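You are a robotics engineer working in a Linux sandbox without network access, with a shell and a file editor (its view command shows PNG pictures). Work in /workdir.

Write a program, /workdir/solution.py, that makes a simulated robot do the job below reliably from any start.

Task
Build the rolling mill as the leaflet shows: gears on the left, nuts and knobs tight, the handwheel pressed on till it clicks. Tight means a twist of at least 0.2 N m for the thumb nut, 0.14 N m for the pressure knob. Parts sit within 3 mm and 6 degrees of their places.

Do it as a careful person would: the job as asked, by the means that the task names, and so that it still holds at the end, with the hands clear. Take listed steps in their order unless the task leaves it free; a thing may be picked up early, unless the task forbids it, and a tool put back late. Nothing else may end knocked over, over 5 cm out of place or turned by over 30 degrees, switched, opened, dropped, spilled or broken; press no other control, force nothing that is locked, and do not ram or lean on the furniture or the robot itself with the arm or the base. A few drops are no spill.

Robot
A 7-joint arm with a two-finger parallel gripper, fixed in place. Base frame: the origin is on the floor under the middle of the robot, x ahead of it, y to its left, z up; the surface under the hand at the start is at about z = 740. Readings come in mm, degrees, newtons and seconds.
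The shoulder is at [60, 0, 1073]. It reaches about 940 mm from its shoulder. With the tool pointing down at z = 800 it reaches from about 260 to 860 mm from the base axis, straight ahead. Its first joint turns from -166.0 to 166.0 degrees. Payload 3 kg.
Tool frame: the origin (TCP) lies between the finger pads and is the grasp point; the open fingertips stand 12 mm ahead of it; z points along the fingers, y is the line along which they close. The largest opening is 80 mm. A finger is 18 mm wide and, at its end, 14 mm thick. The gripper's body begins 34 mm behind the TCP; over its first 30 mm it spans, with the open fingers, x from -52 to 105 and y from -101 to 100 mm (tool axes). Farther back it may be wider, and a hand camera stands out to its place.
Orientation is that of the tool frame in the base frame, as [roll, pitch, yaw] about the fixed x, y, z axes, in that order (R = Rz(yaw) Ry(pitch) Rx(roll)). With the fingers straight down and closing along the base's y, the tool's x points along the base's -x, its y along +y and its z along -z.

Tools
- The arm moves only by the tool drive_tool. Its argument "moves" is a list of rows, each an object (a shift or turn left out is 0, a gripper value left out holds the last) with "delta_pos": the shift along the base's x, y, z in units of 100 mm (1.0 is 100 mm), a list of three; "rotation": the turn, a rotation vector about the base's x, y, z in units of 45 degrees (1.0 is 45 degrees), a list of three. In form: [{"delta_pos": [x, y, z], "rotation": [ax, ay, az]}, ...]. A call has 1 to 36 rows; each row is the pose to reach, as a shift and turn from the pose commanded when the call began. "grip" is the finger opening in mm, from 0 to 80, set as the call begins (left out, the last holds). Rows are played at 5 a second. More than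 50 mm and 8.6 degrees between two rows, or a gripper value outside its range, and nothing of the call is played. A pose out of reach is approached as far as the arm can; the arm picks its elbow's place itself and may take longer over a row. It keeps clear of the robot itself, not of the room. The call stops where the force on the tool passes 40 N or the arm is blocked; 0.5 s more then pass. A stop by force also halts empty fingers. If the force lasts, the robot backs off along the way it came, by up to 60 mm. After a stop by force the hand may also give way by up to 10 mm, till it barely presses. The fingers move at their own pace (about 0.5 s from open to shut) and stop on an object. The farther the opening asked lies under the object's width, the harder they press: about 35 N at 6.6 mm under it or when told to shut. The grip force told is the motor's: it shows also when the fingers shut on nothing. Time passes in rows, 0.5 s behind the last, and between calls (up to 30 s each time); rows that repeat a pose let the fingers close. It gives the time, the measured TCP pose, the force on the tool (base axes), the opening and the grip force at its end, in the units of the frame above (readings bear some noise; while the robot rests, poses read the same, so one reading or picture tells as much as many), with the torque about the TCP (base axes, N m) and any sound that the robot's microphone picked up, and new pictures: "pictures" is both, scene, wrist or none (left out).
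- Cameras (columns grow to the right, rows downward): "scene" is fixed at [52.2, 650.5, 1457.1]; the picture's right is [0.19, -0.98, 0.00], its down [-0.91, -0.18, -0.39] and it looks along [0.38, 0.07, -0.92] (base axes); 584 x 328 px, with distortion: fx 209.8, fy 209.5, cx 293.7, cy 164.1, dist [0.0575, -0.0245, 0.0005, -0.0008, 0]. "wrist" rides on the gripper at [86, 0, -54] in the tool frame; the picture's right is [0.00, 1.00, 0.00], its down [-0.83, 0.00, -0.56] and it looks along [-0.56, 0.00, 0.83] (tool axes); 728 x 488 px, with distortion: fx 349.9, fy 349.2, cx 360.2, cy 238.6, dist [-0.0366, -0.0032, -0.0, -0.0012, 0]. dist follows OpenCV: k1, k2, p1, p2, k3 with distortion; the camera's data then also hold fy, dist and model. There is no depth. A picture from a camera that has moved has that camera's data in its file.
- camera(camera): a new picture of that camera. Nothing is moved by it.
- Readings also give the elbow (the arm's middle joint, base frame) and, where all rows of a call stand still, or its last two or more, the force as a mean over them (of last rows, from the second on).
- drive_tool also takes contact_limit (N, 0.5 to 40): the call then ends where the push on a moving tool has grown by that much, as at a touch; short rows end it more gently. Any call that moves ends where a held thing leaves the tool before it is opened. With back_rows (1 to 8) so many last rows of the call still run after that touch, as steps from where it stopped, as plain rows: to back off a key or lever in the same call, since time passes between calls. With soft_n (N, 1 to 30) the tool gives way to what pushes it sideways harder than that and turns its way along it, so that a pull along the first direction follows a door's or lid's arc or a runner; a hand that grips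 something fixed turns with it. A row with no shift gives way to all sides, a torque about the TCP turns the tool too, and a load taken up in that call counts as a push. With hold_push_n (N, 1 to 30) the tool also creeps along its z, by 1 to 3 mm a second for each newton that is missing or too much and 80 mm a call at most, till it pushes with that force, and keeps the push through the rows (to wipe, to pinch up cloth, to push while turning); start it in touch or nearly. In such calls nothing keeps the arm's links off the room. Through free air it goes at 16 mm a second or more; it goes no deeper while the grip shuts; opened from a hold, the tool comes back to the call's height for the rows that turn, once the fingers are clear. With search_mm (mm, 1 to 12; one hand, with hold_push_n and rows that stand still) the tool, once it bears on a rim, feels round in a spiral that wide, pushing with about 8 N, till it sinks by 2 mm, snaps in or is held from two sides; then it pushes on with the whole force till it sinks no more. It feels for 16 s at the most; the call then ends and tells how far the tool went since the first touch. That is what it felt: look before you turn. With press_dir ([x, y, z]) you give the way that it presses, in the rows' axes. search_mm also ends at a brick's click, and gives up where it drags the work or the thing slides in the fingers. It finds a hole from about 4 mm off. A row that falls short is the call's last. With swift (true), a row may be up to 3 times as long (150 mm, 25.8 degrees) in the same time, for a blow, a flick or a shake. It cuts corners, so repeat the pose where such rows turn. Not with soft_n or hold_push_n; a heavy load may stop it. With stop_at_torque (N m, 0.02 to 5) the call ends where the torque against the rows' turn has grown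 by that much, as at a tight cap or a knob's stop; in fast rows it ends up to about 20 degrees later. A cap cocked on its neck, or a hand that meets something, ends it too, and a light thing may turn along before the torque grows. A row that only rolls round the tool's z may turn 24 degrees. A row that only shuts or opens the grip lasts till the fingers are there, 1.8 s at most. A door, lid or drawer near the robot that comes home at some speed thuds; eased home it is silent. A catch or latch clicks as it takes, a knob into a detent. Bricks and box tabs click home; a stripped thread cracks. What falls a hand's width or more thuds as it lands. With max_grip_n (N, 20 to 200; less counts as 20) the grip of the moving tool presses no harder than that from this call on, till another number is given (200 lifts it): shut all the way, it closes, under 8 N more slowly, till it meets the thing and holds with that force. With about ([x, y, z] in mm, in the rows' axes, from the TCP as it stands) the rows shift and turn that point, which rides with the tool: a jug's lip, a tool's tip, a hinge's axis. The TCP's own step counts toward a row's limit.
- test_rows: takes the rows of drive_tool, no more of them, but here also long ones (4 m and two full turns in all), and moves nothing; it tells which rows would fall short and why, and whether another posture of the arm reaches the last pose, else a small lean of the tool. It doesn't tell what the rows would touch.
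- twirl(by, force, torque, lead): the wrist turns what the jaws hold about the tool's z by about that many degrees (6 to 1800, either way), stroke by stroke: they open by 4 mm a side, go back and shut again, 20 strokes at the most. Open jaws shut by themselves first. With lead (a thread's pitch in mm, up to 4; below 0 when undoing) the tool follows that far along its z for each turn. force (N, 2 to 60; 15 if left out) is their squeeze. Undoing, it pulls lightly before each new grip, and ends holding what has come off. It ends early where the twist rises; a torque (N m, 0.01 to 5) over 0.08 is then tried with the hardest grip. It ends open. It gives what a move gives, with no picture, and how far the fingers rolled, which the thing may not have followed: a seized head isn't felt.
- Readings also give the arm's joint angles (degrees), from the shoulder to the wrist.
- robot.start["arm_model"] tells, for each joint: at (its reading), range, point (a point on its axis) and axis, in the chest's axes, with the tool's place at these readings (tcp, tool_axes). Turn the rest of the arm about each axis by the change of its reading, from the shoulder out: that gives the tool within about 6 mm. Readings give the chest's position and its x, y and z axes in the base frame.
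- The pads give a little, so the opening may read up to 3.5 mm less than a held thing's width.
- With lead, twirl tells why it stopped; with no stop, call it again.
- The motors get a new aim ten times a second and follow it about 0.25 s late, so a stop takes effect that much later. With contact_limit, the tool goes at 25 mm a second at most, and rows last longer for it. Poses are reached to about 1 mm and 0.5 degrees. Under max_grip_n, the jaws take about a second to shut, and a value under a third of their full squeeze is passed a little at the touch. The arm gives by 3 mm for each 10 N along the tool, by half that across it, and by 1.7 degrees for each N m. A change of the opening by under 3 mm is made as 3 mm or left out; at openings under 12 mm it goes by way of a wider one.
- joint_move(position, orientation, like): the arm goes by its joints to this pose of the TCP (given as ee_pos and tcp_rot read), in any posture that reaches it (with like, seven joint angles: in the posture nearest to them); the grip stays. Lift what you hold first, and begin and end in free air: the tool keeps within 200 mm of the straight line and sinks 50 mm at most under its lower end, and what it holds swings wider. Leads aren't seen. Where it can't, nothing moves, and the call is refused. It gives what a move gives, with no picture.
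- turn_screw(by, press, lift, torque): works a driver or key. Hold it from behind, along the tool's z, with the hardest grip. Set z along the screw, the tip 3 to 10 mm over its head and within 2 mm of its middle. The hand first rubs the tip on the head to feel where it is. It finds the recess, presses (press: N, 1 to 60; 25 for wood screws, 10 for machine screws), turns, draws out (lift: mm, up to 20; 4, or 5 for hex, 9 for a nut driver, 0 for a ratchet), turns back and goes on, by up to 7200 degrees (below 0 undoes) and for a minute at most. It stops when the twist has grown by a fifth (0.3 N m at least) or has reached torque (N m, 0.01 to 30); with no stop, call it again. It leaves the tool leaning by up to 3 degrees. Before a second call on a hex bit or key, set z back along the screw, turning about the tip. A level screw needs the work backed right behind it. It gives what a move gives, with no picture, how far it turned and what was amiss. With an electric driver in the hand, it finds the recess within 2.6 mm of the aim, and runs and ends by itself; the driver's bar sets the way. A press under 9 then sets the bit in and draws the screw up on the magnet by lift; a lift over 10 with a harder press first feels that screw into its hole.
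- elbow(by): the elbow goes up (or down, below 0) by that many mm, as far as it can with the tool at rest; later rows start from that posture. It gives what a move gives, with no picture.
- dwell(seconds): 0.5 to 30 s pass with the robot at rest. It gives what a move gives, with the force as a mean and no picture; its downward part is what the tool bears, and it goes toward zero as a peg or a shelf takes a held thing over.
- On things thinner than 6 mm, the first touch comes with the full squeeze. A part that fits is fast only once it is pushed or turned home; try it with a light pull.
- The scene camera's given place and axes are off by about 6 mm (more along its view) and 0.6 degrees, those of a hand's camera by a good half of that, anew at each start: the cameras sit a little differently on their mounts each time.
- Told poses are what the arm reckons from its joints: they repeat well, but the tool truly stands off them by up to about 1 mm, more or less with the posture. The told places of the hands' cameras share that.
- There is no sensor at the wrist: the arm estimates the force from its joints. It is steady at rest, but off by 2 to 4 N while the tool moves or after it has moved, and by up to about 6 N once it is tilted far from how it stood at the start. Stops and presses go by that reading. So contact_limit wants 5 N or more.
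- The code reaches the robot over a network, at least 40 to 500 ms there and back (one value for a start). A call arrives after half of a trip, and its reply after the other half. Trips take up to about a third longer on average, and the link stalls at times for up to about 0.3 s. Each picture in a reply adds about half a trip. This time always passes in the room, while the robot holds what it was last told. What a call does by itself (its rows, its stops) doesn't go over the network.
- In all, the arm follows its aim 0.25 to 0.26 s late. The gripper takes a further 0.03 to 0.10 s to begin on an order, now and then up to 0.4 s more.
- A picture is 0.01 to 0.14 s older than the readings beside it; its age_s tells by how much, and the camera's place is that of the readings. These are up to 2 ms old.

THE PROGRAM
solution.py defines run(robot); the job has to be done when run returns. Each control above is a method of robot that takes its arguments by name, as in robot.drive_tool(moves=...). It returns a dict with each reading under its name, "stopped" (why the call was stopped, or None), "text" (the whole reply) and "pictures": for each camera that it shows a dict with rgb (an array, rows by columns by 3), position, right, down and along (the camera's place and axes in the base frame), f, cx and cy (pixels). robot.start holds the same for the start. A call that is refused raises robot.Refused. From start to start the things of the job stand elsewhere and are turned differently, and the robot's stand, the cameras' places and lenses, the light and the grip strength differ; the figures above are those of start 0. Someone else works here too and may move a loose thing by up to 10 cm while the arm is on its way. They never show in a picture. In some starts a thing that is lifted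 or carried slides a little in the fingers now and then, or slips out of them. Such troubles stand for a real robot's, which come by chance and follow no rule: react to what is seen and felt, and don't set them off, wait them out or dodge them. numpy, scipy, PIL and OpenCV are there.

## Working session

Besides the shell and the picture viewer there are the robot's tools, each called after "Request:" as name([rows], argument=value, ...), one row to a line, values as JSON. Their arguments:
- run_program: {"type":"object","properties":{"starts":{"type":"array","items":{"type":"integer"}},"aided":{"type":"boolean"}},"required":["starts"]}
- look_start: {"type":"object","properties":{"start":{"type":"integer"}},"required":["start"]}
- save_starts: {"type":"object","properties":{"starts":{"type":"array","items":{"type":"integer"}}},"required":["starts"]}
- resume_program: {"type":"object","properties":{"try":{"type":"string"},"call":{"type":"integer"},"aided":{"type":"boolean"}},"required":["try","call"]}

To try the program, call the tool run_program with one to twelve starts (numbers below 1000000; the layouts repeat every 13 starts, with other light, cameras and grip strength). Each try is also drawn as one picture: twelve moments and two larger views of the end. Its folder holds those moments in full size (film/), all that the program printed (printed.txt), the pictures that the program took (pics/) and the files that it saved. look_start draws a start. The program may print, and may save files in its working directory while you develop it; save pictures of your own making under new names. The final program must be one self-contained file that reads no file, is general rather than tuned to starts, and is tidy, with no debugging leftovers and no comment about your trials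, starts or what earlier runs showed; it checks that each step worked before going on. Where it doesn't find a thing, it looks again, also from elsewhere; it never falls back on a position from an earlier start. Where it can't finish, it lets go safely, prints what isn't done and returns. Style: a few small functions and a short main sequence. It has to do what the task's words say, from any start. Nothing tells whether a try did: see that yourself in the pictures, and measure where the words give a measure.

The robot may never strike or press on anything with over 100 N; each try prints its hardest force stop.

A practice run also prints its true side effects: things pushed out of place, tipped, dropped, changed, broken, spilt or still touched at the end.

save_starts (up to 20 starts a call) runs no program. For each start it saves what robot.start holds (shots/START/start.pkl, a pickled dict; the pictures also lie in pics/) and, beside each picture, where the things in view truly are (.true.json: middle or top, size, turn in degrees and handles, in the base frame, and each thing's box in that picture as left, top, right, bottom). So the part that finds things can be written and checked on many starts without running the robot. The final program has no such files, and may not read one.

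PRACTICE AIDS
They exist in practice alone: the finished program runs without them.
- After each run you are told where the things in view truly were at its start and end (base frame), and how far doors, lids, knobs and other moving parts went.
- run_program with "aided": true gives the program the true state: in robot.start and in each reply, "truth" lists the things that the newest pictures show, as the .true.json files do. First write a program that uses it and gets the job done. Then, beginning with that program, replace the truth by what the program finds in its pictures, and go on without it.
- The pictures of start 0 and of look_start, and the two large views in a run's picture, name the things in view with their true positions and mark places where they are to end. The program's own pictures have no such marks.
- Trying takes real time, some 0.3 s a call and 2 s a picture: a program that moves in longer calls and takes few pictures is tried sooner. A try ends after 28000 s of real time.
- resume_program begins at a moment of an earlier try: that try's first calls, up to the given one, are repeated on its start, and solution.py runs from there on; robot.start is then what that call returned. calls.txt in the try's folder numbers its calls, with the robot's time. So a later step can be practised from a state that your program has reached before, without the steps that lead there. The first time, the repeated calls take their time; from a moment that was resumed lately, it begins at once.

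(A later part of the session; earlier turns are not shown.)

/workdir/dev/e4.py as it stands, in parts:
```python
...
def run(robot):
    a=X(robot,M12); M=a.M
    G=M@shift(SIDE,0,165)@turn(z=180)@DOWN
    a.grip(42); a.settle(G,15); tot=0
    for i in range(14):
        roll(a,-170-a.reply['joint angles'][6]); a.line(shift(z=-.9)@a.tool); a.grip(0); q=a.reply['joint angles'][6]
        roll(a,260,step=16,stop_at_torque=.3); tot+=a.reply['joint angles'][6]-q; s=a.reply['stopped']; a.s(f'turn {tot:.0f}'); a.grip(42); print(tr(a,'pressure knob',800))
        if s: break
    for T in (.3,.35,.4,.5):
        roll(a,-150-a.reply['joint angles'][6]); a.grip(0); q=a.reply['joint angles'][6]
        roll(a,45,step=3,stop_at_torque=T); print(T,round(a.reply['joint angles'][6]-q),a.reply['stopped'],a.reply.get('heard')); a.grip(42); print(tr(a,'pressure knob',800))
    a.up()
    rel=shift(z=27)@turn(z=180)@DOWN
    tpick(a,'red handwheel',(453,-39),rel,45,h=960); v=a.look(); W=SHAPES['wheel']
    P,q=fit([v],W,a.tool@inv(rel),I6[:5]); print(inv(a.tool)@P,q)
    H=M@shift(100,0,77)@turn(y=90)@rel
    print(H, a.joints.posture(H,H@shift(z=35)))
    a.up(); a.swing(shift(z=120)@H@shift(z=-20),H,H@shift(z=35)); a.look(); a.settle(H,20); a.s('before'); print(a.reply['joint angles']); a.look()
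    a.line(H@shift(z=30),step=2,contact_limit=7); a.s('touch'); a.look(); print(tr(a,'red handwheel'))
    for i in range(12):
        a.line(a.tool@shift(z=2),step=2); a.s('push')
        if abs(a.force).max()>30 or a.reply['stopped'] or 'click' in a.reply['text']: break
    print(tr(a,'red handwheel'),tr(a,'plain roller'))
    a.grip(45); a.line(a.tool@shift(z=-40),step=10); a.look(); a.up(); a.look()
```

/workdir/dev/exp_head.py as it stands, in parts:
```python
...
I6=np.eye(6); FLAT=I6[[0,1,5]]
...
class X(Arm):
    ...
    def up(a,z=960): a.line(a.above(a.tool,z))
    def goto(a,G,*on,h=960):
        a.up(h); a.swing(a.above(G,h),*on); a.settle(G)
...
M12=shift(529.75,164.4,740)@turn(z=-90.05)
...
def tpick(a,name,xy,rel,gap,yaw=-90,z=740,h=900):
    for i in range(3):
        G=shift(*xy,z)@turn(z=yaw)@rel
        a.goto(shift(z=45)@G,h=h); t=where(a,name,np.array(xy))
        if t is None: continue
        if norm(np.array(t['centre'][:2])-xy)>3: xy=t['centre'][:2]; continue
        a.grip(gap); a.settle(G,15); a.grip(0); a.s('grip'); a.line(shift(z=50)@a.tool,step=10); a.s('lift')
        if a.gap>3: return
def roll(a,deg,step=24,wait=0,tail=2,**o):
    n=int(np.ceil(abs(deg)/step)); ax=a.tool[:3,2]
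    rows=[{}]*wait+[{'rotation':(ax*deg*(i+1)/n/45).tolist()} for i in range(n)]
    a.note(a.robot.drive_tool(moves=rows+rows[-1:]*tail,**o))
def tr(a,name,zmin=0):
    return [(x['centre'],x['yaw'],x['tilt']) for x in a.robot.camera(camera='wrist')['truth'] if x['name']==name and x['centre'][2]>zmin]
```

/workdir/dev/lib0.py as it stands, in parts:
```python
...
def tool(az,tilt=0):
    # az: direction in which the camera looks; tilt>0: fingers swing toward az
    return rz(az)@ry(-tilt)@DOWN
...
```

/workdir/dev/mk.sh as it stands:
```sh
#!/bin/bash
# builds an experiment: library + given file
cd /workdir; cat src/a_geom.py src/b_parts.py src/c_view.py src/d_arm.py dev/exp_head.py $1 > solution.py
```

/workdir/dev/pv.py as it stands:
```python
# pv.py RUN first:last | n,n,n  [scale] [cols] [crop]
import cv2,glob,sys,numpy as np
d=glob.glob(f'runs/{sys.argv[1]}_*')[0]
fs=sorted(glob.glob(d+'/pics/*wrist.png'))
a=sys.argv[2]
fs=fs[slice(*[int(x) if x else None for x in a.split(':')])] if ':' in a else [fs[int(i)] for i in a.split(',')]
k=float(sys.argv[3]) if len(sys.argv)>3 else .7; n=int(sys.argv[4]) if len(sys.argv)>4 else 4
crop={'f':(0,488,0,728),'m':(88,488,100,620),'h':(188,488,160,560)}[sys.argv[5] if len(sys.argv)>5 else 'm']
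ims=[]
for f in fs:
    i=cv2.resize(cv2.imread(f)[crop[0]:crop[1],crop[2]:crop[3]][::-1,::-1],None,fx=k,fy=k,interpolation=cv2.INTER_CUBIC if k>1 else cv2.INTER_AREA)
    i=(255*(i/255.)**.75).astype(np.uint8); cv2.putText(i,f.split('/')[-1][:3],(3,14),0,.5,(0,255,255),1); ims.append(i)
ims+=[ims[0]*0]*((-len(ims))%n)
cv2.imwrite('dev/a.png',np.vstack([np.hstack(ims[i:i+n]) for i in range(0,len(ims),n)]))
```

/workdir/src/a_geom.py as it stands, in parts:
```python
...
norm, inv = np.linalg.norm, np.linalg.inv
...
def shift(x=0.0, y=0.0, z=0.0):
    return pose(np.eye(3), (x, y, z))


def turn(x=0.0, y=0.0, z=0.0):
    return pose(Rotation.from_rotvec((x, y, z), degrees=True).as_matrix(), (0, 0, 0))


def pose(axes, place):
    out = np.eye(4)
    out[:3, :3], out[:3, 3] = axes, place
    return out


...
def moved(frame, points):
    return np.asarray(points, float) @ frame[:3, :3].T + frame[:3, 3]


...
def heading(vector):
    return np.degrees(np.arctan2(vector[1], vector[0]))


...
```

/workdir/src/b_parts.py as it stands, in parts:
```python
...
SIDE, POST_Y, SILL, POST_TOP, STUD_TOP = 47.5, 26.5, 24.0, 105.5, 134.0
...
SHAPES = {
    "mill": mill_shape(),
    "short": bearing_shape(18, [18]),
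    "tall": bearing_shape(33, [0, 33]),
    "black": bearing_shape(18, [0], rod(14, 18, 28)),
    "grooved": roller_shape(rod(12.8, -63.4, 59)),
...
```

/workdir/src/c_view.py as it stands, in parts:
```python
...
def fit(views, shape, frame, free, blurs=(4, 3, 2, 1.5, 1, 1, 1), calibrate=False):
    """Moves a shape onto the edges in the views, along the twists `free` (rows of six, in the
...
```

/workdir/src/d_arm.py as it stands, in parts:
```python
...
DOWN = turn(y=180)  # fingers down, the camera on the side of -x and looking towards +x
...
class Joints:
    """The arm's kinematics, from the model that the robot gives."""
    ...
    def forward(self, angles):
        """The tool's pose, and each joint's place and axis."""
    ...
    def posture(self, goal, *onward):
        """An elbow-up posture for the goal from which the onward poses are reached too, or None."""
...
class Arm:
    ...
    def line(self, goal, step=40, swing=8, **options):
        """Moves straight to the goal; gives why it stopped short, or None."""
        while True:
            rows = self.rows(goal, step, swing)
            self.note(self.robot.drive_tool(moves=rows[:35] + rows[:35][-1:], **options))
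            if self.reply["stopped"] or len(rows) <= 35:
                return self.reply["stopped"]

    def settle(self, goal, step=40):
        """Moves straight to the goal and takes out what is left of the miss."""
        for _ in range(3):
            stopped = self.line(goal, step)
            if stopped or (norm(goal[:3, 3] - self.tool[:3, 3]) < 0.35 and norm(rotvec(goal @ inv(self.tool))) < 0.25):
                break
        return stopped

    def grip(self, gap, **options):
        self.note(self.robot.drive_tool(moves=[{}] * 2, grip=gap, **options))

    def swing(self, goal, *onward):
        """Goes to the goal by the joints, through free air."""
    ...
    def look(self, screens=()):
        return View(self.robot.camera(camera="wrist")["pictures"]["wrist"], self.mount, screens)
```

Request:
resume_program(try="runs/019_start12", call=354, aided=true)

```text
start 12: the program ran to its end; ended at 884 s after 147 calls; force stops 2, the hardest at 52 N; side effects: none; picture: runs/020_start12/film.png
truly, at the start (base frame, mm): short bearing middle [647.0, 270.0, 749.0], turned 158.0 degrees; tall bearing middle [691.0, 187.0, 756.0], turned 56.0 degrees; black bearing middle [559.0, 369.0, 754.0], turned -90.0 degrees; short bearing middle [349.0, -161.0, 749.0], turned 108.0 degrees; tall bearing middle [350.0, -46.0, 756.0], turned -64.0 degrees; black bearing middle [707.0, 99.0, 754.0], turned -64.0 degrees; grooved roller middle [411.0, 376.0, 764.0], turned 1.0 degrees; plain roller middle [485.0, 369.0, 764.0], turned -176.0 degrees; mill bridge middle [609.0, 5.0, 756.0], turned -89.0 degrees; thumb nut middle [387.0, 134.0, 747.0], turned 126.0 degrees; pressure knob middle [520.0, -234.0, 752.0], turned -102.0 degrees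; thumb nut middle [328.0, 163.0, 747.0], turned 57.0 degrees; pressure knob middle [714.0, -129.0, 752.0], turned 69.0 degrees; red handwheel middle [453.0, -39.0, 758.0], turned -89.0 degrees; screw holder middle [570.0, -140.0, 748.0], turned -90.0 degrees
truly, at the end (base frame, mm): mill bridge middle [530.0, 166.0, 862.0], turned -89.0 degrees; thumb nut middle [557.0, 118.0, 865.0], turned 116.0 degrees; pressure knob middle [496.0, 27.0, 752.0], turned -43.0 degrees; thumb nut middle [379.0, 160.0, 747.0], turned 43.0 degrees; pressure knob middle [714.0, -129.0, 752.0], turned 69.0 degrees; red handwheel middle [522.0, 25.0, 761.0], turned 77.0 degrees; screw holder middle [570.0, -140.0, 748.0], turned -90.0 degrees; leaflet middle [849.0, 188.0, 873.0], turned -91.0 degrees; roller rest middle [449.0, 373.0, 746.0], turned -86.0 degrees
 0.0
[([515.0, 128.0, 869.0], -111.0, 74)]
turn 2070 [ 47.2   2.5 163.5] F [-1.1 -0.2  9.5] gap 0.0
[([514.0, 132.0, 870.0], -117.0, 73)]
turn 2328 [ 46.7   3.1 162.8] F [ 0.3 -2.7 10.1] gap 0.0
[([515.0, 128.0, 869.0], -115.0, 74)]
turn 2587 [ 47.6   3.4 163.6] F [-0.1 -1.5 12.2] gap 0.0
[([520.0, 143.0, 870.0], -142.0, 73)]
turn 2844 [ 47.3   1.3 157.5] F [-0.2  0.9  2.8] gap 0.0
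[]
turn 3102 [ 46.8   2.2 156.7] F [-0.3 -1.1  1.7] gap 0.0
[]
turn 3359 [ 47.    1.5 155.5] F [-0.6 -1.6  2.1] gap 0.0
[]
turn 3617 [ 46.7   1.8 155.1] F [-0.5 -2.3  1.9] gap 0.0
[]
0.3 45 None None
[]
0.35 44 None None
[]
0.4 46 None None
[]
0.5 45 None None
[]
    [453.0, -39.0, 758.0] -89.0 0
grip [203.6 -76.8  26.6] F [-0.2 -0.5  0.8] gap 23.5
lift [204.1 -76.9  76.8] F [0.6 0.7 0.1] gap 23.5
[[ 1.    0.   -0.01  1.63]
 [-0.   -1.   -0.    0.17]
 [-0.01  0.   -1.   27.51]
 [ 0.    0.    0.    1.  ]] 0.44639818072975757
[[ -0.    -1.     0.   529.64]
 [ -0.     0.     1.    37.4 ]
 [ -1.     0.    -0.   817.  ]
 [  0.     0.     0.     1.  ]] [ -20.89   44.21    0.    117.99   70.08   96.26 -163.31]
before [132.3  -0.  109.1] F [ 3.5 -3.3 -0.2] gap 23.5 stopped in row 7: the force on the tool passed its limit at 52 N (the readings are from after the stop); the commanded pose is now the measured one
[-23.5, 39.6, 2.0, 120.4, 68.8, 96.3, -160.8]
touch [130.3   0.8 108.2] F [ 3.3 -2.1  1.8] gap 23.5 stopped in row 4: the force on the tool changed by as much as was asked; the commanded pose now lies on the row's line, as far along as the tool got
[([530.0, 43.0, 848.0], -27.0, 89)]
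push [130.1   0.5 108.1] F [ 2.  -4.6  5. ] gap 23.5
push [127.3   0.5 108.4] F [ 2.5 -4.8  4.8] gap 23.5
push [126.9   0.5 108.1] F [ 3.1 -6.   5. ] gap 23.5
push [123.4   0.8 108.6] F [ 3.7 -4.6  7. ] gap 23.5
push [122.2   0.7 108.2] F [ 3.  -5.5  7.2] gap 23.5
push [118.7   0.8 108.5] F [ 1.7 -4.7  6.4] gap 23.5
push [117.9   1.1 108.1] F [ 1.8 -6.4  6.9] gap 23.5
push [114.5   0.7 108.6] F [ 3.1 -3.7  8.5] gap 23.5
push [114.    0.4 108.4] F [ 3.4 -5.3  6.4] gap 23.5
push [111.1   0.4 108.5] F [ 2.1 -3.8  8.7] gap 23.5
push [110.    0.1 108.4] F [ 2.7 -4.5  7.8] gap 23.5
push [109.5   0.  108.7] F [ 3.1 -6.8  9.2] gap 23.5
[([530.0, 64.0, 849.0], -20.0, 89)] [([530.0, 160.0, 817.0], 179.0, 90)]
```

```bash
cd /workdir; head -40 runs/020_start12/printed.txt | cut -c1-150; python dev/pv.py 020 -9: .8 5 m
```

```text
turn 259 [ 47.3   0.4 164. ] F [-0.1  0.2  1.9] gap 0.0
[([514.0, 110.0, 869.0], -53.0, 74)]
turn 518 [ 47.8   0.7 164.3] F [-1.  -0.4  5.2] gap 0.0
[([513.0, 126.0, 869.0], -103.0, 74)]
turn 777 [ 47.1   1.2 163.3] F [-0.7 -0.1  5.1] gap 0.0
[([515.0, 128.0, 869.0], -111.0, 74)]
turn 1036 [ 46.8   1.3 163.3] F [1.6 0.1 9.2] gap 0.0
[([515.0, 129.0, 869.0], -112.0, 74)]
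turn 1295 [ 47.7   1.7 163.5] F [ 0.  -4.4 10.5] gap 0.0
[([515.0, 128.0, 869.0], -111.0, 74)]
turn 1553 [ 46.9   2.3 164.3] F [-1.  -0.2  5.4] gap 0.0
[([516.0, 130.0, 870.0], -117.0, 74)]
turn 1811 [ 47.5   2.6 163.3] F [-1.1 -0.2  5.1] gap 0.0
[([515.0, 128.0, 869.0], -111.0, 74)]
turn 2070 [ 47.2   2.5 163.5] F [-1.1 -0.2  9.5] gap 0.0
[([514.0, 132.0, 870.0], -117.0, 73)]
turn 2328 [ 46.7   3.1 162.8] F [ 0.3 -2.7 10.1] gap 0.0
[([515.0, 128.0, 869.0], -115.0, 74)]
turn 2587 [ 47.6   3.4 163.6] F [-0.1 -1.5 12.2] gap 0.0
[([520.0, 143.0, 870.0], -142.0, 73)]
turn 2844 [ 47.3   1.3 157.5] F [-0.2  0.9  2.8] gap 0.0
[]
turn 3102 [ 46.8   2.2 156.7] F [-0.3 -1.1  1.7] gap 0.0
[]
turn 3359 [ 47.    1.5 155.5] F [-0.6 -1.6  2.1] gap 0.0
[]
turn 3617 [ 46.7   1.8 155.1] F [-0.5 -2.3  1.9] gap 0.0
[]
0.3 45 None None
[]
0.35 44 None None
[]
0.4 46 None None
[]
0.5 45 None None
[]
    [453.0, -39.0, 758.0] -89.0 0
grip [203.6 -76.8  26.6] F [-0.2 -0.5  0.8] gap 23.5
lift [204.1 -76.9  76.8] F [0.6 0.7 0.1] gap 23.5
[[ 1.    0.   -0.01  1.63]
```

View /workdir/dev/a.png

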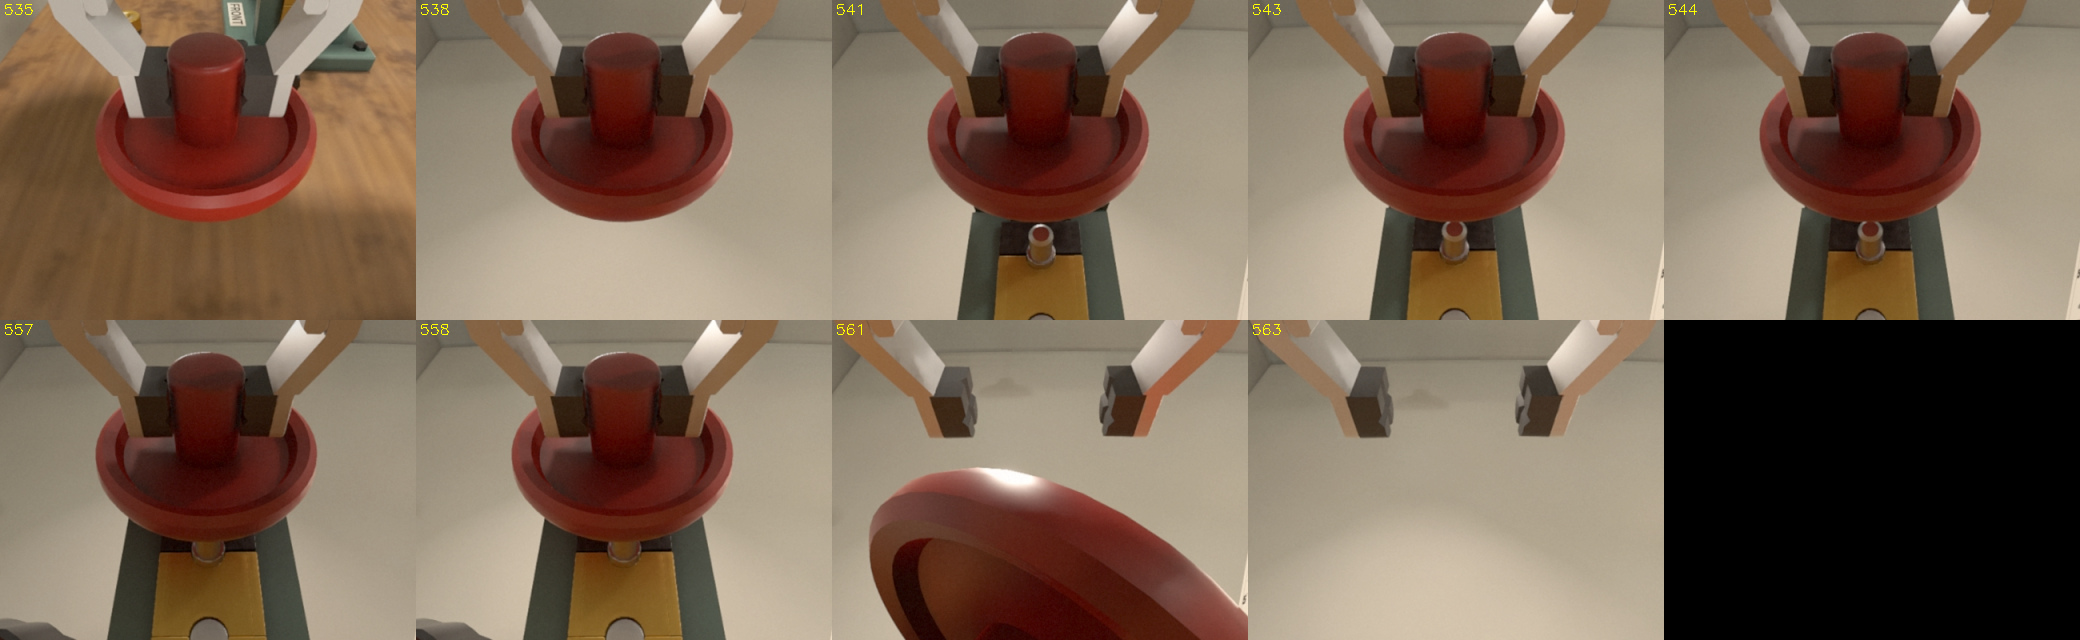

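```bash
cd /workdir; cat src/a_geom.py src/b_parts.py src/c_view.py src/d_arm.py dev/exp_head.py > dev/lib0.py; cat > dev/t1.py <<'EOF'
import sys; sys.path.insert(0,'dev')
from lib0 import *
s=pickle.load(open('shots/12/start.pkl','rb')); J=Joints(s)
print(J.limits.T)
for q in ([-20.89,44.21,0,117.99,70.08,96.26,-163.31],[-23.5, 39.6, 2.0, 120.4, 68.8, 96.3, -160.8]):
    T,p,ax=J.forward(np.array(q)); print(T[:3,3]); print(np.c_[p,ax]); print(moved(inv(T),p))
EOF
python dev/t1.py; ls runs/020_start12/film
```

```text
[[-164.  -99. -164.    6. -164.  -33. -209.]
 [ 164.   99.  164.  174.  164.  179.  119.]]
[529.65  37.5  817.21]
[[  60.1     0.19 1072.8     0.      0.      1.  ]
 [  60.1     0.19 1072.8     0.36    0.93    0.  ]
 [ 265.92  -78.39 1299.28    0.65   -0.25    0.72]
 [ 321.17  -99.55 1241.74    0.36    0.93    0.  ]
 [ 504.17 -169.45  901.36    0.29   -0.11   -0.95]
 [ 504.17 -169.45  901.36    0.96   -0.      0.29]
 [ 529.57  -62.5   817.11    0.      1.      0.  ]]
[[-255.71  469.45  -37.76]
 [-255.71  469.45  -37.76]
 [-482.16  263.49 -116.06]
 [-424.62  208.23 -137.17]
 [ -84.21   25.24 -206.95]
 [ -84.21   25.24 -206.95]
 [   0.07   -0.02 -100.  ]]
[529.2   32.83 848.28]
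[[  60.1     0.19 1072.8     0.      0.      1.  ]
 [  60.1     0.19 1072.8     0.4     0.92    0.  ]
 [ 244.78  -80.14 1316.26    0.58   -0.25    0.77]
 [ 304.19 -102.9  1263.69    0.37    0.93    0.02]
 [ 500.7  -174.21  931.22    0.33   -0.11   -0.94]
 [ 500.7  -174.21  931.22    0.95    0.      0.33]
 [ 529.34  -67.17  848.14   -0.      1.      0.  ]]
[[-223.67  469.56  -31.93]
 [-223.67  469.56  -31.93]
 [-467.52  285.42 -112.33]
 [-415.08  225.94 -135.19]
 [ -83.02   28.91 -206.95]
 [ -83.02   28.91 -206.95]
 [   0.07   -0.02 -100.  ]]
00_600s.png
01_632s.png
02_632s.png
03_667s.png
04_703s.png
05_741s.png
06_741s.png
07_780s.png
08_821s.png
09_865s.png
10_865s.png
11_884s.png
```

View /workdir/runs/020_start12/film.png

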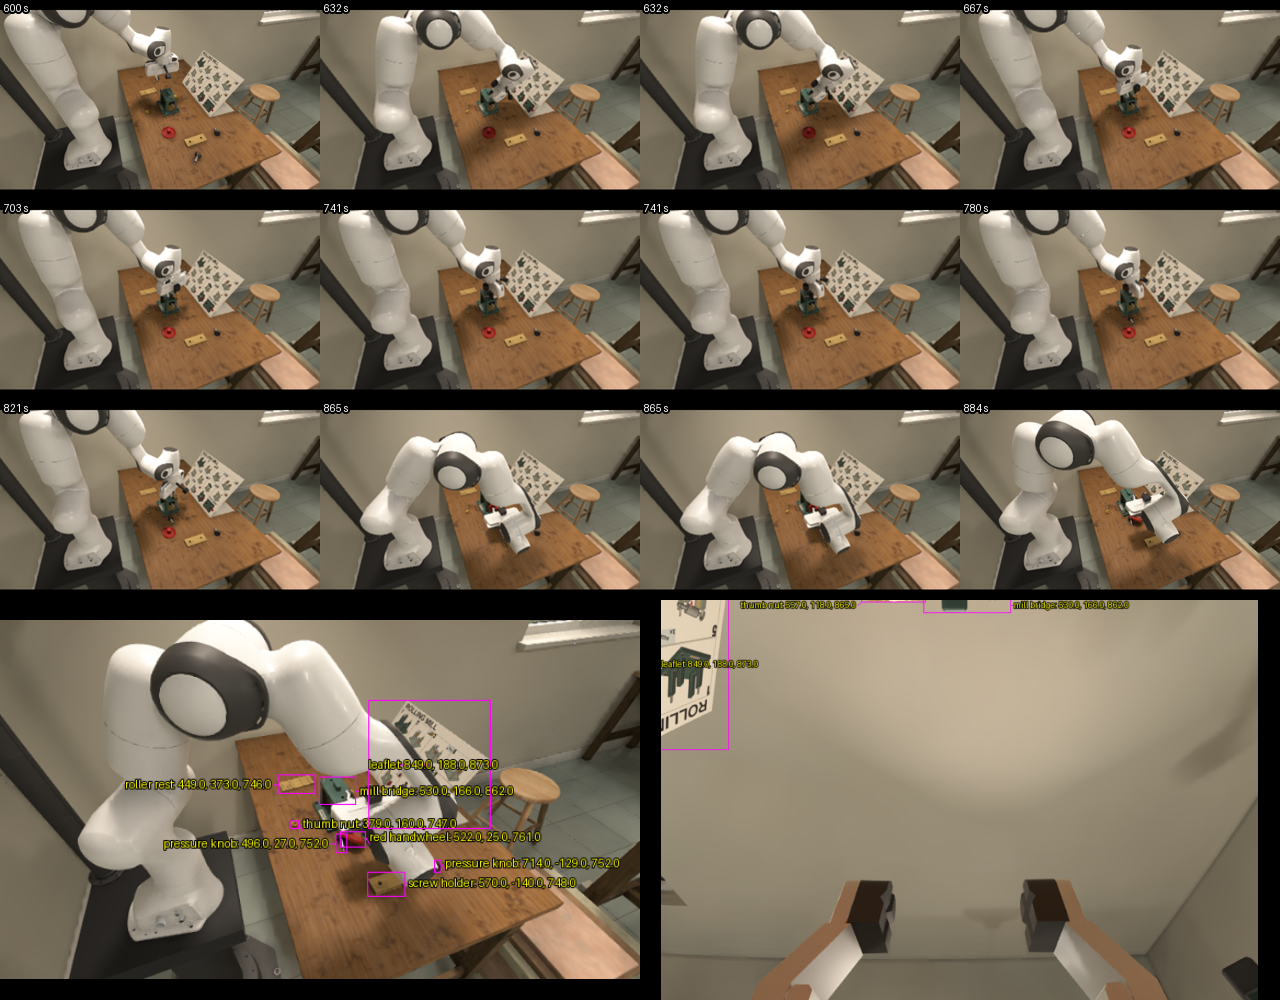

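```bash
cd /workdir; python - <<'EOF'
s=open('dev/e4.py').read()
s=s.replace("a.grip(42); a.settle(G,15); tot=0","a.grip(46); roll(a,-170-a.reply['joint angles'][6]); G=pose(a.tool[:3,:3],G[:3,3]); G=pose((turn(z=heading(-a.tool[:3,0]))@DOWN)[:3,:3],G[:3,3]); a.settle(shift(z=15)@G); a.settle(G,5); tot=0; a.s('at'); print(tr(a,'pressure knob',800)); a.grip(0,max_grip_n=20); a.s('shut'); print(tr(a,'pressure knob',800))\n    if a.gap<5: return\n    a.line(shift(z=-4)@a.tool,step=1,contact_limit=5); a.s('down'); print(tr(a,'pressure knob',800)); roll(a,260,step=8,max_grip_n=200); a.s('first'); print(tr(a,'pressure knob',800))\n    if a.gap<5: return\n    a.grip(42)")
s=s.replace("if s: break","if s: break\n        if not tr(a,'pressure knob',800)[0][2]<10: return")
s=s.replace("@turn(y=90)@rel","@turn(y=90)@turn(z=180)@rel")
open('dev/e4.py','w').write(s)
EOF
bash dev/mk.sh dev/e4.py
```

```text
(no output)
```

Request:
resume_program(try="runs/019_start12", call=354, aided=true)

```text
start 12: the program ran to its end; ended at 654 s after 11 calls; force stops 0; side effects: none; picture: runs/021_start12/film.png
truly, at the start (base frame, mm): short bearing middle [647.0, 270.0, 749.0], turned 158.0 degrees; tall bearing middle [691.0, 187.0, 756.0], turned 56.0 degrees; black bearing middle [559.0, 369.0, 754.0], turned -90.0 degrees; short bearing middle [349.0, -161.0, 749.0], turned 108.0 degrees; tall bearing middle [350.0, -46.0, 756.0], turned -64.0 degrees; black bearing middle [707.0, 99.0, 754.0], turned -64.0 degrees; grooved roller middle [411.0, 376.0, 764.0], turned 1.0 degrees; plain roller middle [485.0, 369.0, 764.0], turned -176.0 degrees; mill bridge middle [609.0, 5.0, 756.0], turned -89.0 degrees; thumb nut middle [387.0, 134.0, 747.0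], turned 126.0 degrees; pressure knob middle [520.0, -234.0, 752.0], turned -102.0 degrees; thumb nut middle [328.0, 163.0, 747.0], turned 57.0 degrees; pressure knob middle [714.0, -129.0, 752.0], turned 69.0 degrees; red handwheel middle [453.0, -39.0, 758.0], turned -89.0 degrees; screw holder middle [570.0, -140.0, 748.0], turned -90.0 degrees
truly, at the end (base frame, mm): short bearing middle [530.0, 213.0, 775.0], turned 90.0 degrees; tall bearing middle [530.0, 212.0, 800.0], turned 90.0 degrees; black bearing middle [530.0, 118.0, 832.0], turned -90.0 degrees; short bearing middle [530.0, 117.0, 775.0], turned 90.0 degrees; tall bearing middle [530.0, 118.0, 800.0], turned -90.0 degrees; grooved roller middle [530.0, 171.0, 783.0], turned 0.0 degrees; plain roller middle [530.0, 160.0, 817.0], turned 180.0 degrees; mill bridge middle [530.0, 166.0, 862.0], turned -89.0 degrees; thumb nut middle [557.0, 118.0, 865.0], turned 116.0 degrees; pressure knob middle [541.0, 114.0, 877.0], turned -26.0 degrees; thumb nut middle [379.0, 160.0, 747.0], turned 43.0 degrees; pressure knob middle [714.0, -129.0, 752.0], turned 69.0 degrees; red handwheel middle [453.0, -39.0, 758.0], turned -89.0 degrees; screw holder middle [570.0, -140.0, 748.0], turned -90.0 degrees; roller rest middle [449.0, 373.0, 746.0], turned -86.0 degrees; leaflet middle [849.0, 188.0, 873.0], turned -91.0 degrees
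at [ 47.4   0.4 164.8] F [-1.2 -0.5  2.4] gap 45.4
[([541.0, 115.0, 878.0], -26.0, 51)]
shut [ 47.4   0.1 165.3] F [-1.  -1.5  1.7] gap 0.0
[([541.0, 114.0, 877.0], -26.0, 51)]
```

```bash
cd /workdir; head -40 runs/021_start12/printed.txt | cut -c1-150; python dev/pv.py 021 1:6 .8 5 m
```

```text
at [ 47.4   0.4 164.8] F [-1.2 -0.5  2.4] gap 45.4
[([541.0, 115.0, 878.0], -26.0, 51)]
shut [ 47.4   0.1 165.3] F [-1.  -1.5  1.7] gap 0.0
[([541.0, 114.0, 877.0], -26.0, 51)]
```

View /workdir/dev/a.png

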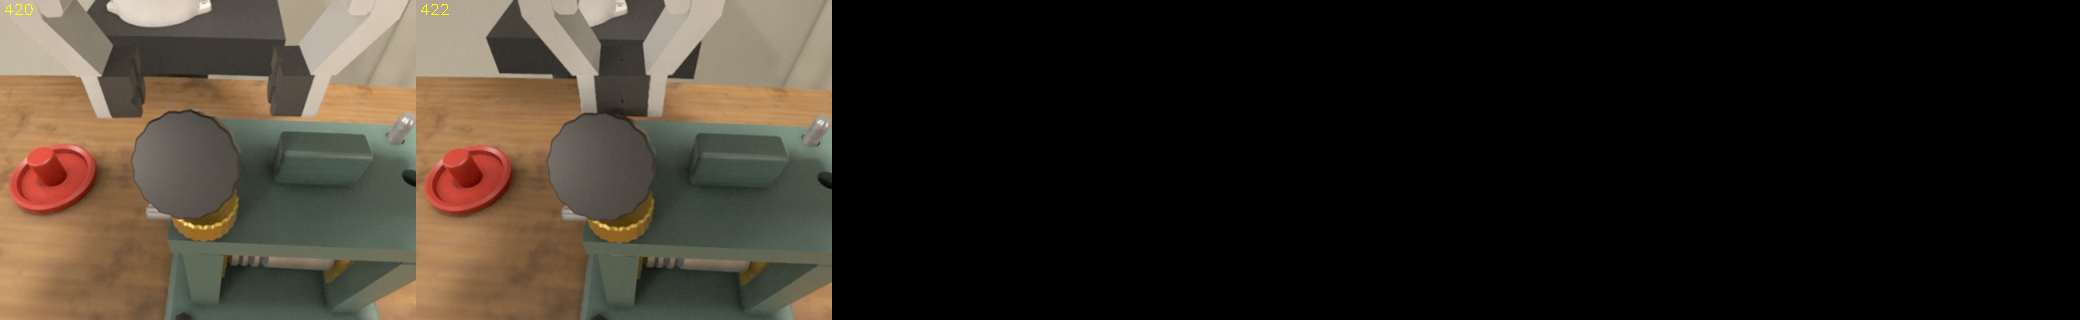

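```bash
cd /workdir; cat > dev/e5.py <<'EOF'
def run(robot):
    a=X(robot,M12); M=a.M
    print(tr(a,'pressure knob',800))
    for i in range(4):
        robot.dwell(seconds=5); print(tr(a,'pressure knob',800))
EOF
bash dev/mk.sh dev/e5.py; tail -22 runs/019_start12/calls.txt | tr '\n' ';'
```

```text
333 618.7 s drive_tool;334 620.1 s drive_tool;335 622.0 s drive_tool;336 622.1 s camera;337 623.7 s drive_tool;338 627.5 s joint_move;339 628.5 s drive_tool;340 629.4 s drive_tool;341 630.4 s drive_tool;342 630.5 s camera;343 632.4 s drive_tool;344 632.5 s camera;345 633.7 s drive_tool;346 633.7 s camera;347 635.4 s drive_tool;348 635.5 s camera;349 636.5 s drive_tool;350 639.1 s joint_move;351 640.0 s drive_tool;352 641.0 s drive_tool;353 642.0 s drive_tool;354 642.1 s camera;
```

Request:
resume_program(try="runs/019_start12", call=354, aided=true)

```text
start 12: the program ran to its end; ended at 665 s after 9 calls; force stops 0; side effects: none; picture: runs/022_start12/film.png
truly, at the start (base frame, mm): short bearing middle [647.0, 270.0, 749.0], turned 158.0 degrees; tall bearing middle [691.0, 187.0, 756.0], turned 56.0 degrees; black bearing middle [559.0, 369.0, 754.0], turned -90.0 degrees; short bearing middle [349.0, -161.0, 749.0], turned 108.0 degrees; tall bearing middle [350.0, -46.0, 756.0], turned -64.0 degrees; black bearing middle [707.0, 99.0, 754.0], turned -64.0 degrees; grooved roller middle [411.0, 376.0, 764.0], turned 1.0 degrees; plain roller middle [485.0, 369.0, 764.0], turned -176.0 degrees; mill bridge middle [609.0, 5.0, 756.0], turned -89.0 degrees; thumb nut middle [387.0, 134.0, 747.0], turned 126.0 degrees; pressure knob middle [520.0, -234.0, 752.0], turned -102.0 degrees; thumb nut middle [328.0, 163.0, 747.0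], turned 57.0 degrees; pressure knob middle [714.0, -129.0, 752.0], turned 69.0 degrees; red handwheel middle [453.0, -39.0, 758.0], turned -89.0 degrees; screw holder middle [570.0, -140.0, 748.0], turned -90.0 degrees
truly, at the end (base frame, mm): black bearing middle [530.0, 118.0, 832.0], turned -90.0 degrees; short bearing middle [530.0, 117.0, 775.0], turned 90.0 degrees; tall bearing middle [530.0, 118.0, 800.0], turned -90.0 degrees; plain roller middle [530.0, 160.0, 817.0], turned 180.0 degrees; mill bridge middle [530.0, 166.0, 862.0], turned -89.0 degrees; thumb nut middle [557.0, 118.0, 865.0], turned 116.0 degrees; pressure knob middle [541.0, 115.0, 878.0], turned -26.0 degrees; thumb nut middle [379.0, 160.0, 747.0], turned 43.0 degrees; pressure knob middle [714.0, -129.0, 752.0], turned 69.0 degrees; red handwheel middle [453.0, -39.0, 758.0], turned -89.0 degrees; screw holder middle [570.0, -140.0, 748.0], turned -90.0 degrees; roller rest middle [449.0, 373.0, 746.0], turned -86.0 degrees; leaflet middle [849.0, 188.0, 873.0], turned -91.0 degrees
[([541.0, 115.0, 878.0], -26.0, 51)]
[([541.0, 115.0, 878.0], -26.0, 51)]
[([541.0, 115.0, 878.0], -26.0, 51)]
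[([541.0, 115.0, 878.0], -26.0, 51)]
[([541.0, 115.0, 878.0], -26.0, 51)]
```

```bash
cd /workdir; cat > dev/e4.py <<'EOF'
def run(robot):
    a=X(robot,M12); M=a.M; K=SHAPES['knob']
    rel=inv(a.tool)@shift(538.1,-218.2,759.4)@turn(z=37)@turn(y=72); 
    rel=np.array([[-.742,0,-.67,-3.0],[0,1,0,0],[.67,0,-.742,-5.],[0,0,0,1]]); rel[:3,:3]=Rotation.from_matrix(rel[:3,:3]).as_matrix()
    a.s('start')
    H=shift(570+35,-140,815)@turn(z=180)@inv(rel); print(H,moved(H,(92,0,-64)),a.joints.posture(H,shift(z=-20)@H))
    a.goto(H,H,h=880); a.s('over'); a.look()
    a.line(shift(z=-25)@H,step=2,contact_limit=6); a.s('touch'); print((a.tool@rel)[:3,3],tr(a,'pressure knob'))
    a.grip(48); a.line(a.tool@shift(z=-40),step=10); print(tr(a,'pressure knob'))
    rel=shift(z=-3)@turn(z=180)@DOWN
    G=shift(605,-140,795.5)@turn(z=-90)@rel
    a.goto(shift(z=40)@G,h=880); a.look(); a.settle(G,10); a.grip(0); a.s('grip'); a.line(shift(z=40)@a.tool,step=10); v=a.look()
    P,q=fit([v],K,a.tool@inv(rel),I6[[0,1,3,4]]); print(inv(a.tool)@P,q)
    G=M@shift(SIDE,0,175)@rel; a.up(930); a.swing(shift(z=10)@G); roll(a,-170-a.reply['joint angles'][6]); G=pose((turn(z=heading(-a.tool[:3,0]))@DOWN)[:3,:3],G[:3,3]); a.settle(G); a.look()
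    a.line(shift(z=-20)@G,step=2,contact_limit=6); a.s('touch'); tot=0
    for i in range(14):
        if i: roll(a,-170-a.reply['joint angles'][6]); a.line(shift(z=-.9)@a.tool); a.grip(0)
        q=a.reply['joint angles'][6]
        roll(a,260,step=16,stop_at_torque=.3); tot+=a.reply['joint angles'][6]-q; s=a.reply['stopped']; a.s(f'turn {tot:.0f}'); a.grip(42); k=tr(a,'pressure knob',800); print(k)
        if s: break
        if not k[0][2]<10: return
    for T in (.3,.35,.4,.5):
        roll(a,-150-a.reply['joint angles'][6]); a.grip(0); q=a.reply['joint angles'][6]
        roll(a,45,step=3,stop_at_torque=T); print(T,round(a.reply['joint angles'][6]-q),a.reply['stopped'],a.reply.get('heard')); a.grip(42); print(tr(a,'pressure knob',800))
    a.up()
    rel=shift(z=27)@turn(z=180)@DOWN
    tpick(a,'red handwheel',(453,-39),rel,45,h=960); v=a.look(); W=SHAPES['wheel']
    P,q=fit([v],W,a.tool@inv(rel),I6[:3]); print((inv(a.tool)@P)[:3,3],q)
    H=M@shift(100,0,77)@turn(y=90)@turn(z=180)@rel
    print(H[:3,0], a.joints.posture(H,H@shift(z=35)))
    a.up(); a.swing(shift(z=120)@H@shift(z=-20),H,H@shift(z=35)); a.settle(H,15); a.s('before'); print(a.reply['joint angles']); a.look()
    if a.reply['stopped']: return
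    a.line(H@shift(z=30),step=2,contact_limit=7); a.s('touch'); print(tr(a,'red handwheel'))
    for i in range(12):
        a.line(a.tool@shift(z=2),step=2); a.s('push')
        if abs(a.force).max()>30 or a.reply['stopped'] or 'click' in a.reply['text']: break
    print(tr(a,'red handwheel'),tr(a,'plain roller'))
    a.grip(45); a.line(a.tool@shift(z=-40),step=10); a.look(); a.up(); a.look()
EOF
bash dev/mk.sh dev/e4.py
```

```text
(no output)
```

Request:
resume_program(try="runs/019_start12", call=336, aided=true)

```text
start 12: the program ran to its end; ended at 834 s after 141 calls; force stops 0; side effects: none; picture: runs/023_start12/film.png
truly, at the start (base frame, mm): short bearing middle [647.0, 270.0, 749.0], turned 158.0 degrees; tall bearing middle [691.0, 187.0, 756.0], turned 56.0 degrees; black bearing middle [559.0, 369.0, 754.0], turned -90.0 degrees; short bearing middle [349.0, -161.0, 749.0], turned 108.0 degrees; tall bearing middle [350.0, -46.0, 756.0], turned -64.0 degrees; black bearing middle [707.0, 99.0, 754.0], turned -64.0 degrees; grooved roller middle [411.0, 376.0, 764.0], turned 1.0 degrees; plain roller middle [485.0, 369.0, 764.0], turned -176.0 degrees; mill bridge middle [609.0, 5.0, 756.0], turned -89.0 degrees; thumb nut middle [387.0, 134.0, 747.0], turned 126.0 degrees; pressure knob middle [520.0, -234.0, 752.0], turned -102.0 degrees; thumb nut middle [328.0, 163.0, 747.0], turned 57.0 degrees; pressure knob middle [714.0, -129.0, 752.0], turned 69.0 degrees; red handwheel middle [453.0, -39.0, 758.0], turned -89.0 degrees; screw holder middle [570.0, -140.0, 748.0], turned -90.0 degrees
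truly, at the end (base frame, mm): mill bridge middle [530.0, 165.0, 862.0], turned -89.0 degrees; thumb nut middle [557.0, 118.0, 865.0], turned 116.0 degrees; pressure knob middle [531.0, 118.0, 871.0], turned 89.0 degrees; thumb nut middle [379.0, 160.0, 747.0], turned 43.0 degrees; pressure knob middle [716.0, -129.0, 752.0], turned 44.0 degrees; red handwheel middle [530.0, 82.0, 817.0], turned -180.0 degrees; screw holder middle [570.0, -140.0, 748.0], turned -90.0 degrees; leaflet middle [849.0, 188.0, 873.0], turned -91.0 degrees; roller rest middle [449.0, 373.0, 746.0], turned -86.0 degrees
.0, 118.0, 879.0], -156.0, 0)]
turn 518 [ 47.1   0.4 170.3] F [-0.3  4.   1.2] gap 31.1
[([531.0, 118.0, 878.0], -55.0, 0)]
turn 777 [ 46.4   0.1 169.6] F [2.1 6.6 0.4] gap 31.4
[([531.0, 118.0, 877.0], 43.0, 0)]
turn 1036 [ 47.3   0.4 168.3] F [-1.1  4.6  2.8] gap 31.4
[([531.0, 118.0, 876.0], 145.0, 0)]
turn 1294 [ 46.7   0.3 168.3] F [0.7 6.2 2.8] gap 30.8
[([531.0, 118.0, 875.0], -116.0, 0)]
turn 1552 [ 46.9   0.4 167. ] F [-0.4  4.   0.4] gap 31.1
[([531.0, 118.0, 874.0], -15.0, 0)]
turn 1810 [ 47.    0.4 165.9] F [0.  4.5 3.2] gap 30.8
[([531.0, 118.0, 873.0], 85.0, 0)]
turn 2068 [ 47.1   0.4 165.2] F [-0.3  5.3  1.4] gap 31.1
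[([531.0, 118.0, 872.0], -177.0, 0)]
turn 2164 [ 48.8   0.3 164.1] F [ 0.2 -1.5  1.7] gap 31.1 stopped in row 7: the torque grew by the amount asked; the commanded pose is now the measured one
[([531.0, 118.0, 871.0], 92.0, 0)]
0.3 7 stopped in row 3: the torque grew by the amount asked; the commanded pose is now the measured one None
[([531.0, 118.0, 871.0], 90.0, 0)]
0.35 10 stopped in row 5: the torque grew by the amount asked; the commanded pose is now the measured one None
[([531.0, 118.0, 871.0], 89.0, 0)]
0.4 44 None None
[([531.0, 118.0, 871.0], 89.0, 0)]
0.5 45 None None
[([531.0, 118.0, 871.0], 89.0, 0)]
    [453.0, -39.0, 758.0] -89.0 0
grip [203.1 -77.1  27.1] F [-0.8 -1.6  2.1] gap 23.5
lift [203.4 -77.7  77. ] F [-0.8 -1.4  0.7] gap 23.5
[ 1.8   0.08 27.5 ] 0.4433572197988768
[0. 0. 1.] [-20.91  44.21   0.   117.98  70.05  96.25  16.7 ]
before [126.6  -0.2  76.5] F [ 2.  -2.2  1.1] gap 23.5
[-23.1, 44.4, 2.3, 118.1, 69.3, 95.0, 17.1]
touch [96.8  0.3 76.8] F [ 2.4 -2.1  1.5] gap 23.5
[([530.0, 77.0, 817.0], -163.0, 90)]
push [95.3  1.1 76.9] F [ 2.6 -2.2  1.2] gap 23.5
push [93.5  0.4 76.7] F [ 3.  -2.9  0.9] gap 23.5
push [92.3  0.4 76.4] F [ 3.4 -5.1  1. ] gap 23.5 heard: snap
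push [92.2  0.5 76.5] F [ 2.4 -9.2 -0.6] gap 23.5
push [92.   0.5 76.5] F [  2.3 -12.8   0. ] gap 23.5
push [92.   0.6 76.5] F [  1.1 -15.    0.5] gap 23.5
push [92.   0.6 76.5] F [  0.8 -19.    0.9] gap 23.5
push [91.9  0.6 76.5] F [  0.8 -23.    1.2] gap 23.5
push [91.7  0.7 76.6] F [  0.8 -26.9   1.7] gap 23.5
push [91.7  0.7 76.6] F [ -1.8 -30.8   2.7] gap 23.5
[([530.0, 82.0, 817.0], 180.0, 90)] [([530.0, 160.0, 817.0], -180.0, 90)]
```

```bash
cd /workdir; head -42 runs/023_start12/printed.txt | cut -c1-150; python dev/pv.py 023 1,2,3,4,5,6,7,-6,-5,-4,-3,-2 .8 4 m
```

```text
start [386.8   3.4  76.8] F [-1.9 -1.3  1. ] gap 32.2 taken
[[   0.74   -0.     -0.67  603.88]
 [  -0.     -1.      0.   -140.  ]
 [  -0.67    0.     -0.74  809.28]
 [   0.      0.      0.      1.  ]] [ 715.05 -140.    795.12] [ -11.62   48.69    0.     83.74   -7.76   89.06 -188.55]
over [304.1  74.3  70. ] F [ 0.6 -0.5  2.4] gap 32.2
touch [303.9  75.2  60.9] F [-0.8 -1.3  2.7] gap 32.2 stopped in row 7: the force on the tool changed by as much as was asked; the commanded pose now 
[ 605.76 -139.59  806.63] [([605.0, -139.0, 782.0], 12.0, 1), ([716.0, -129.0, 752.0], 43.0, 73)]
[([605.0, -140.0, 770.0], 13.0, 0), ([716.0, -129.0, 752.0], 44.0, 73)]
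grip [304.1  75.5  52.5] F [-0.8 -1.1  2.4] gap 32.2
[[ 1.   -0.   -0.02  1.9 ]
 [-0.   -1.   -0.02 -0.12]
 [-0.02  0.02 -1.   -2.99]
 [ 0.    0.    0.    1.  ]] 0.606356130973975
touch [ 47.2  -0.  171.3] F [-1.   3.9  2.5] gap 31.4 stopped in row 3: the force on the tool changed by as much as was asked; the commanded pose now 
turn 259 [ 47.1   0.6 170.3] F [ 2.   4.4 -0.3] gap 31.4
[([531.0, 118.0, 879.0], -156.0, 0)]
turn 518 [ 47.1   0.4 170.3] F [-0.3  4.   1.2] gap 31.1
[([531.0, 118.0, 878.0], -55.0, 0)]
turn 777 [ 46.4   0.1 169.6] F [2.1 6.6 0.4] gap 31.4
[([531.0, 118.0, 877.0], 43.0, 0)]
turn 1036 [ 47.3   0.4 168.3] F [-1.1  4.6  2.8] gap 31.4
[([531.0, 118.0, 876.0], 145.0, 0)]
turn 1294 [ 46.7   0.3 168.3] F [0.7 6.2 2.8] gap 30.8
[([531.0, 118.0, 875.0], -116.0, 0)]
turn 1552 [ 46.9   0.4 167. ] F [-0.4  4.   0.4] gap 31.1
[([531.0, 118.0, 874.0], -15.0, 0)]
turn 1810 [ 47.    0.4 165.9] F [0.  4.5 3.2] gap 30.8
[([531.0, 118.0, 873.0], 85.0, 0)]
turn 2068 [ 47.1   0.4 165.2] F [-0.3  5.3  1.4] gap 31.1
[([531.0, 118.0, 872.0], -177.0, 0)]
turn 2164 [ 48.8   0.3 164.1] F [ 0.2 -1.5  1.7] gap 31.1 stopped in row 7: the torque grew by the amount asked; the commanded pose is now the measure
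[([531.0, 118.0, 871.0], 92.0, 0)]
0.3 7 stopped in row 3: the torque grew by the amount asked; the commanded pose is now the measured one None
[([531.0, 118.0, 871.0], 90.0, 0)]
0.35 10 stopped in row 5: the torque grew by the amount asked; the commanded pose is now the measured one None
[([531.0, 118.0, 871.0], 89.0, 0)]
0.4 44 None None
[([531.0, 118.0, 871.0], 89.0, 0)]
0.5 45 None None
[([531.0, 118.0, 871.0], 89.0, 0)]
    [453.0, -39.0, 758.0] -89.0 0
```

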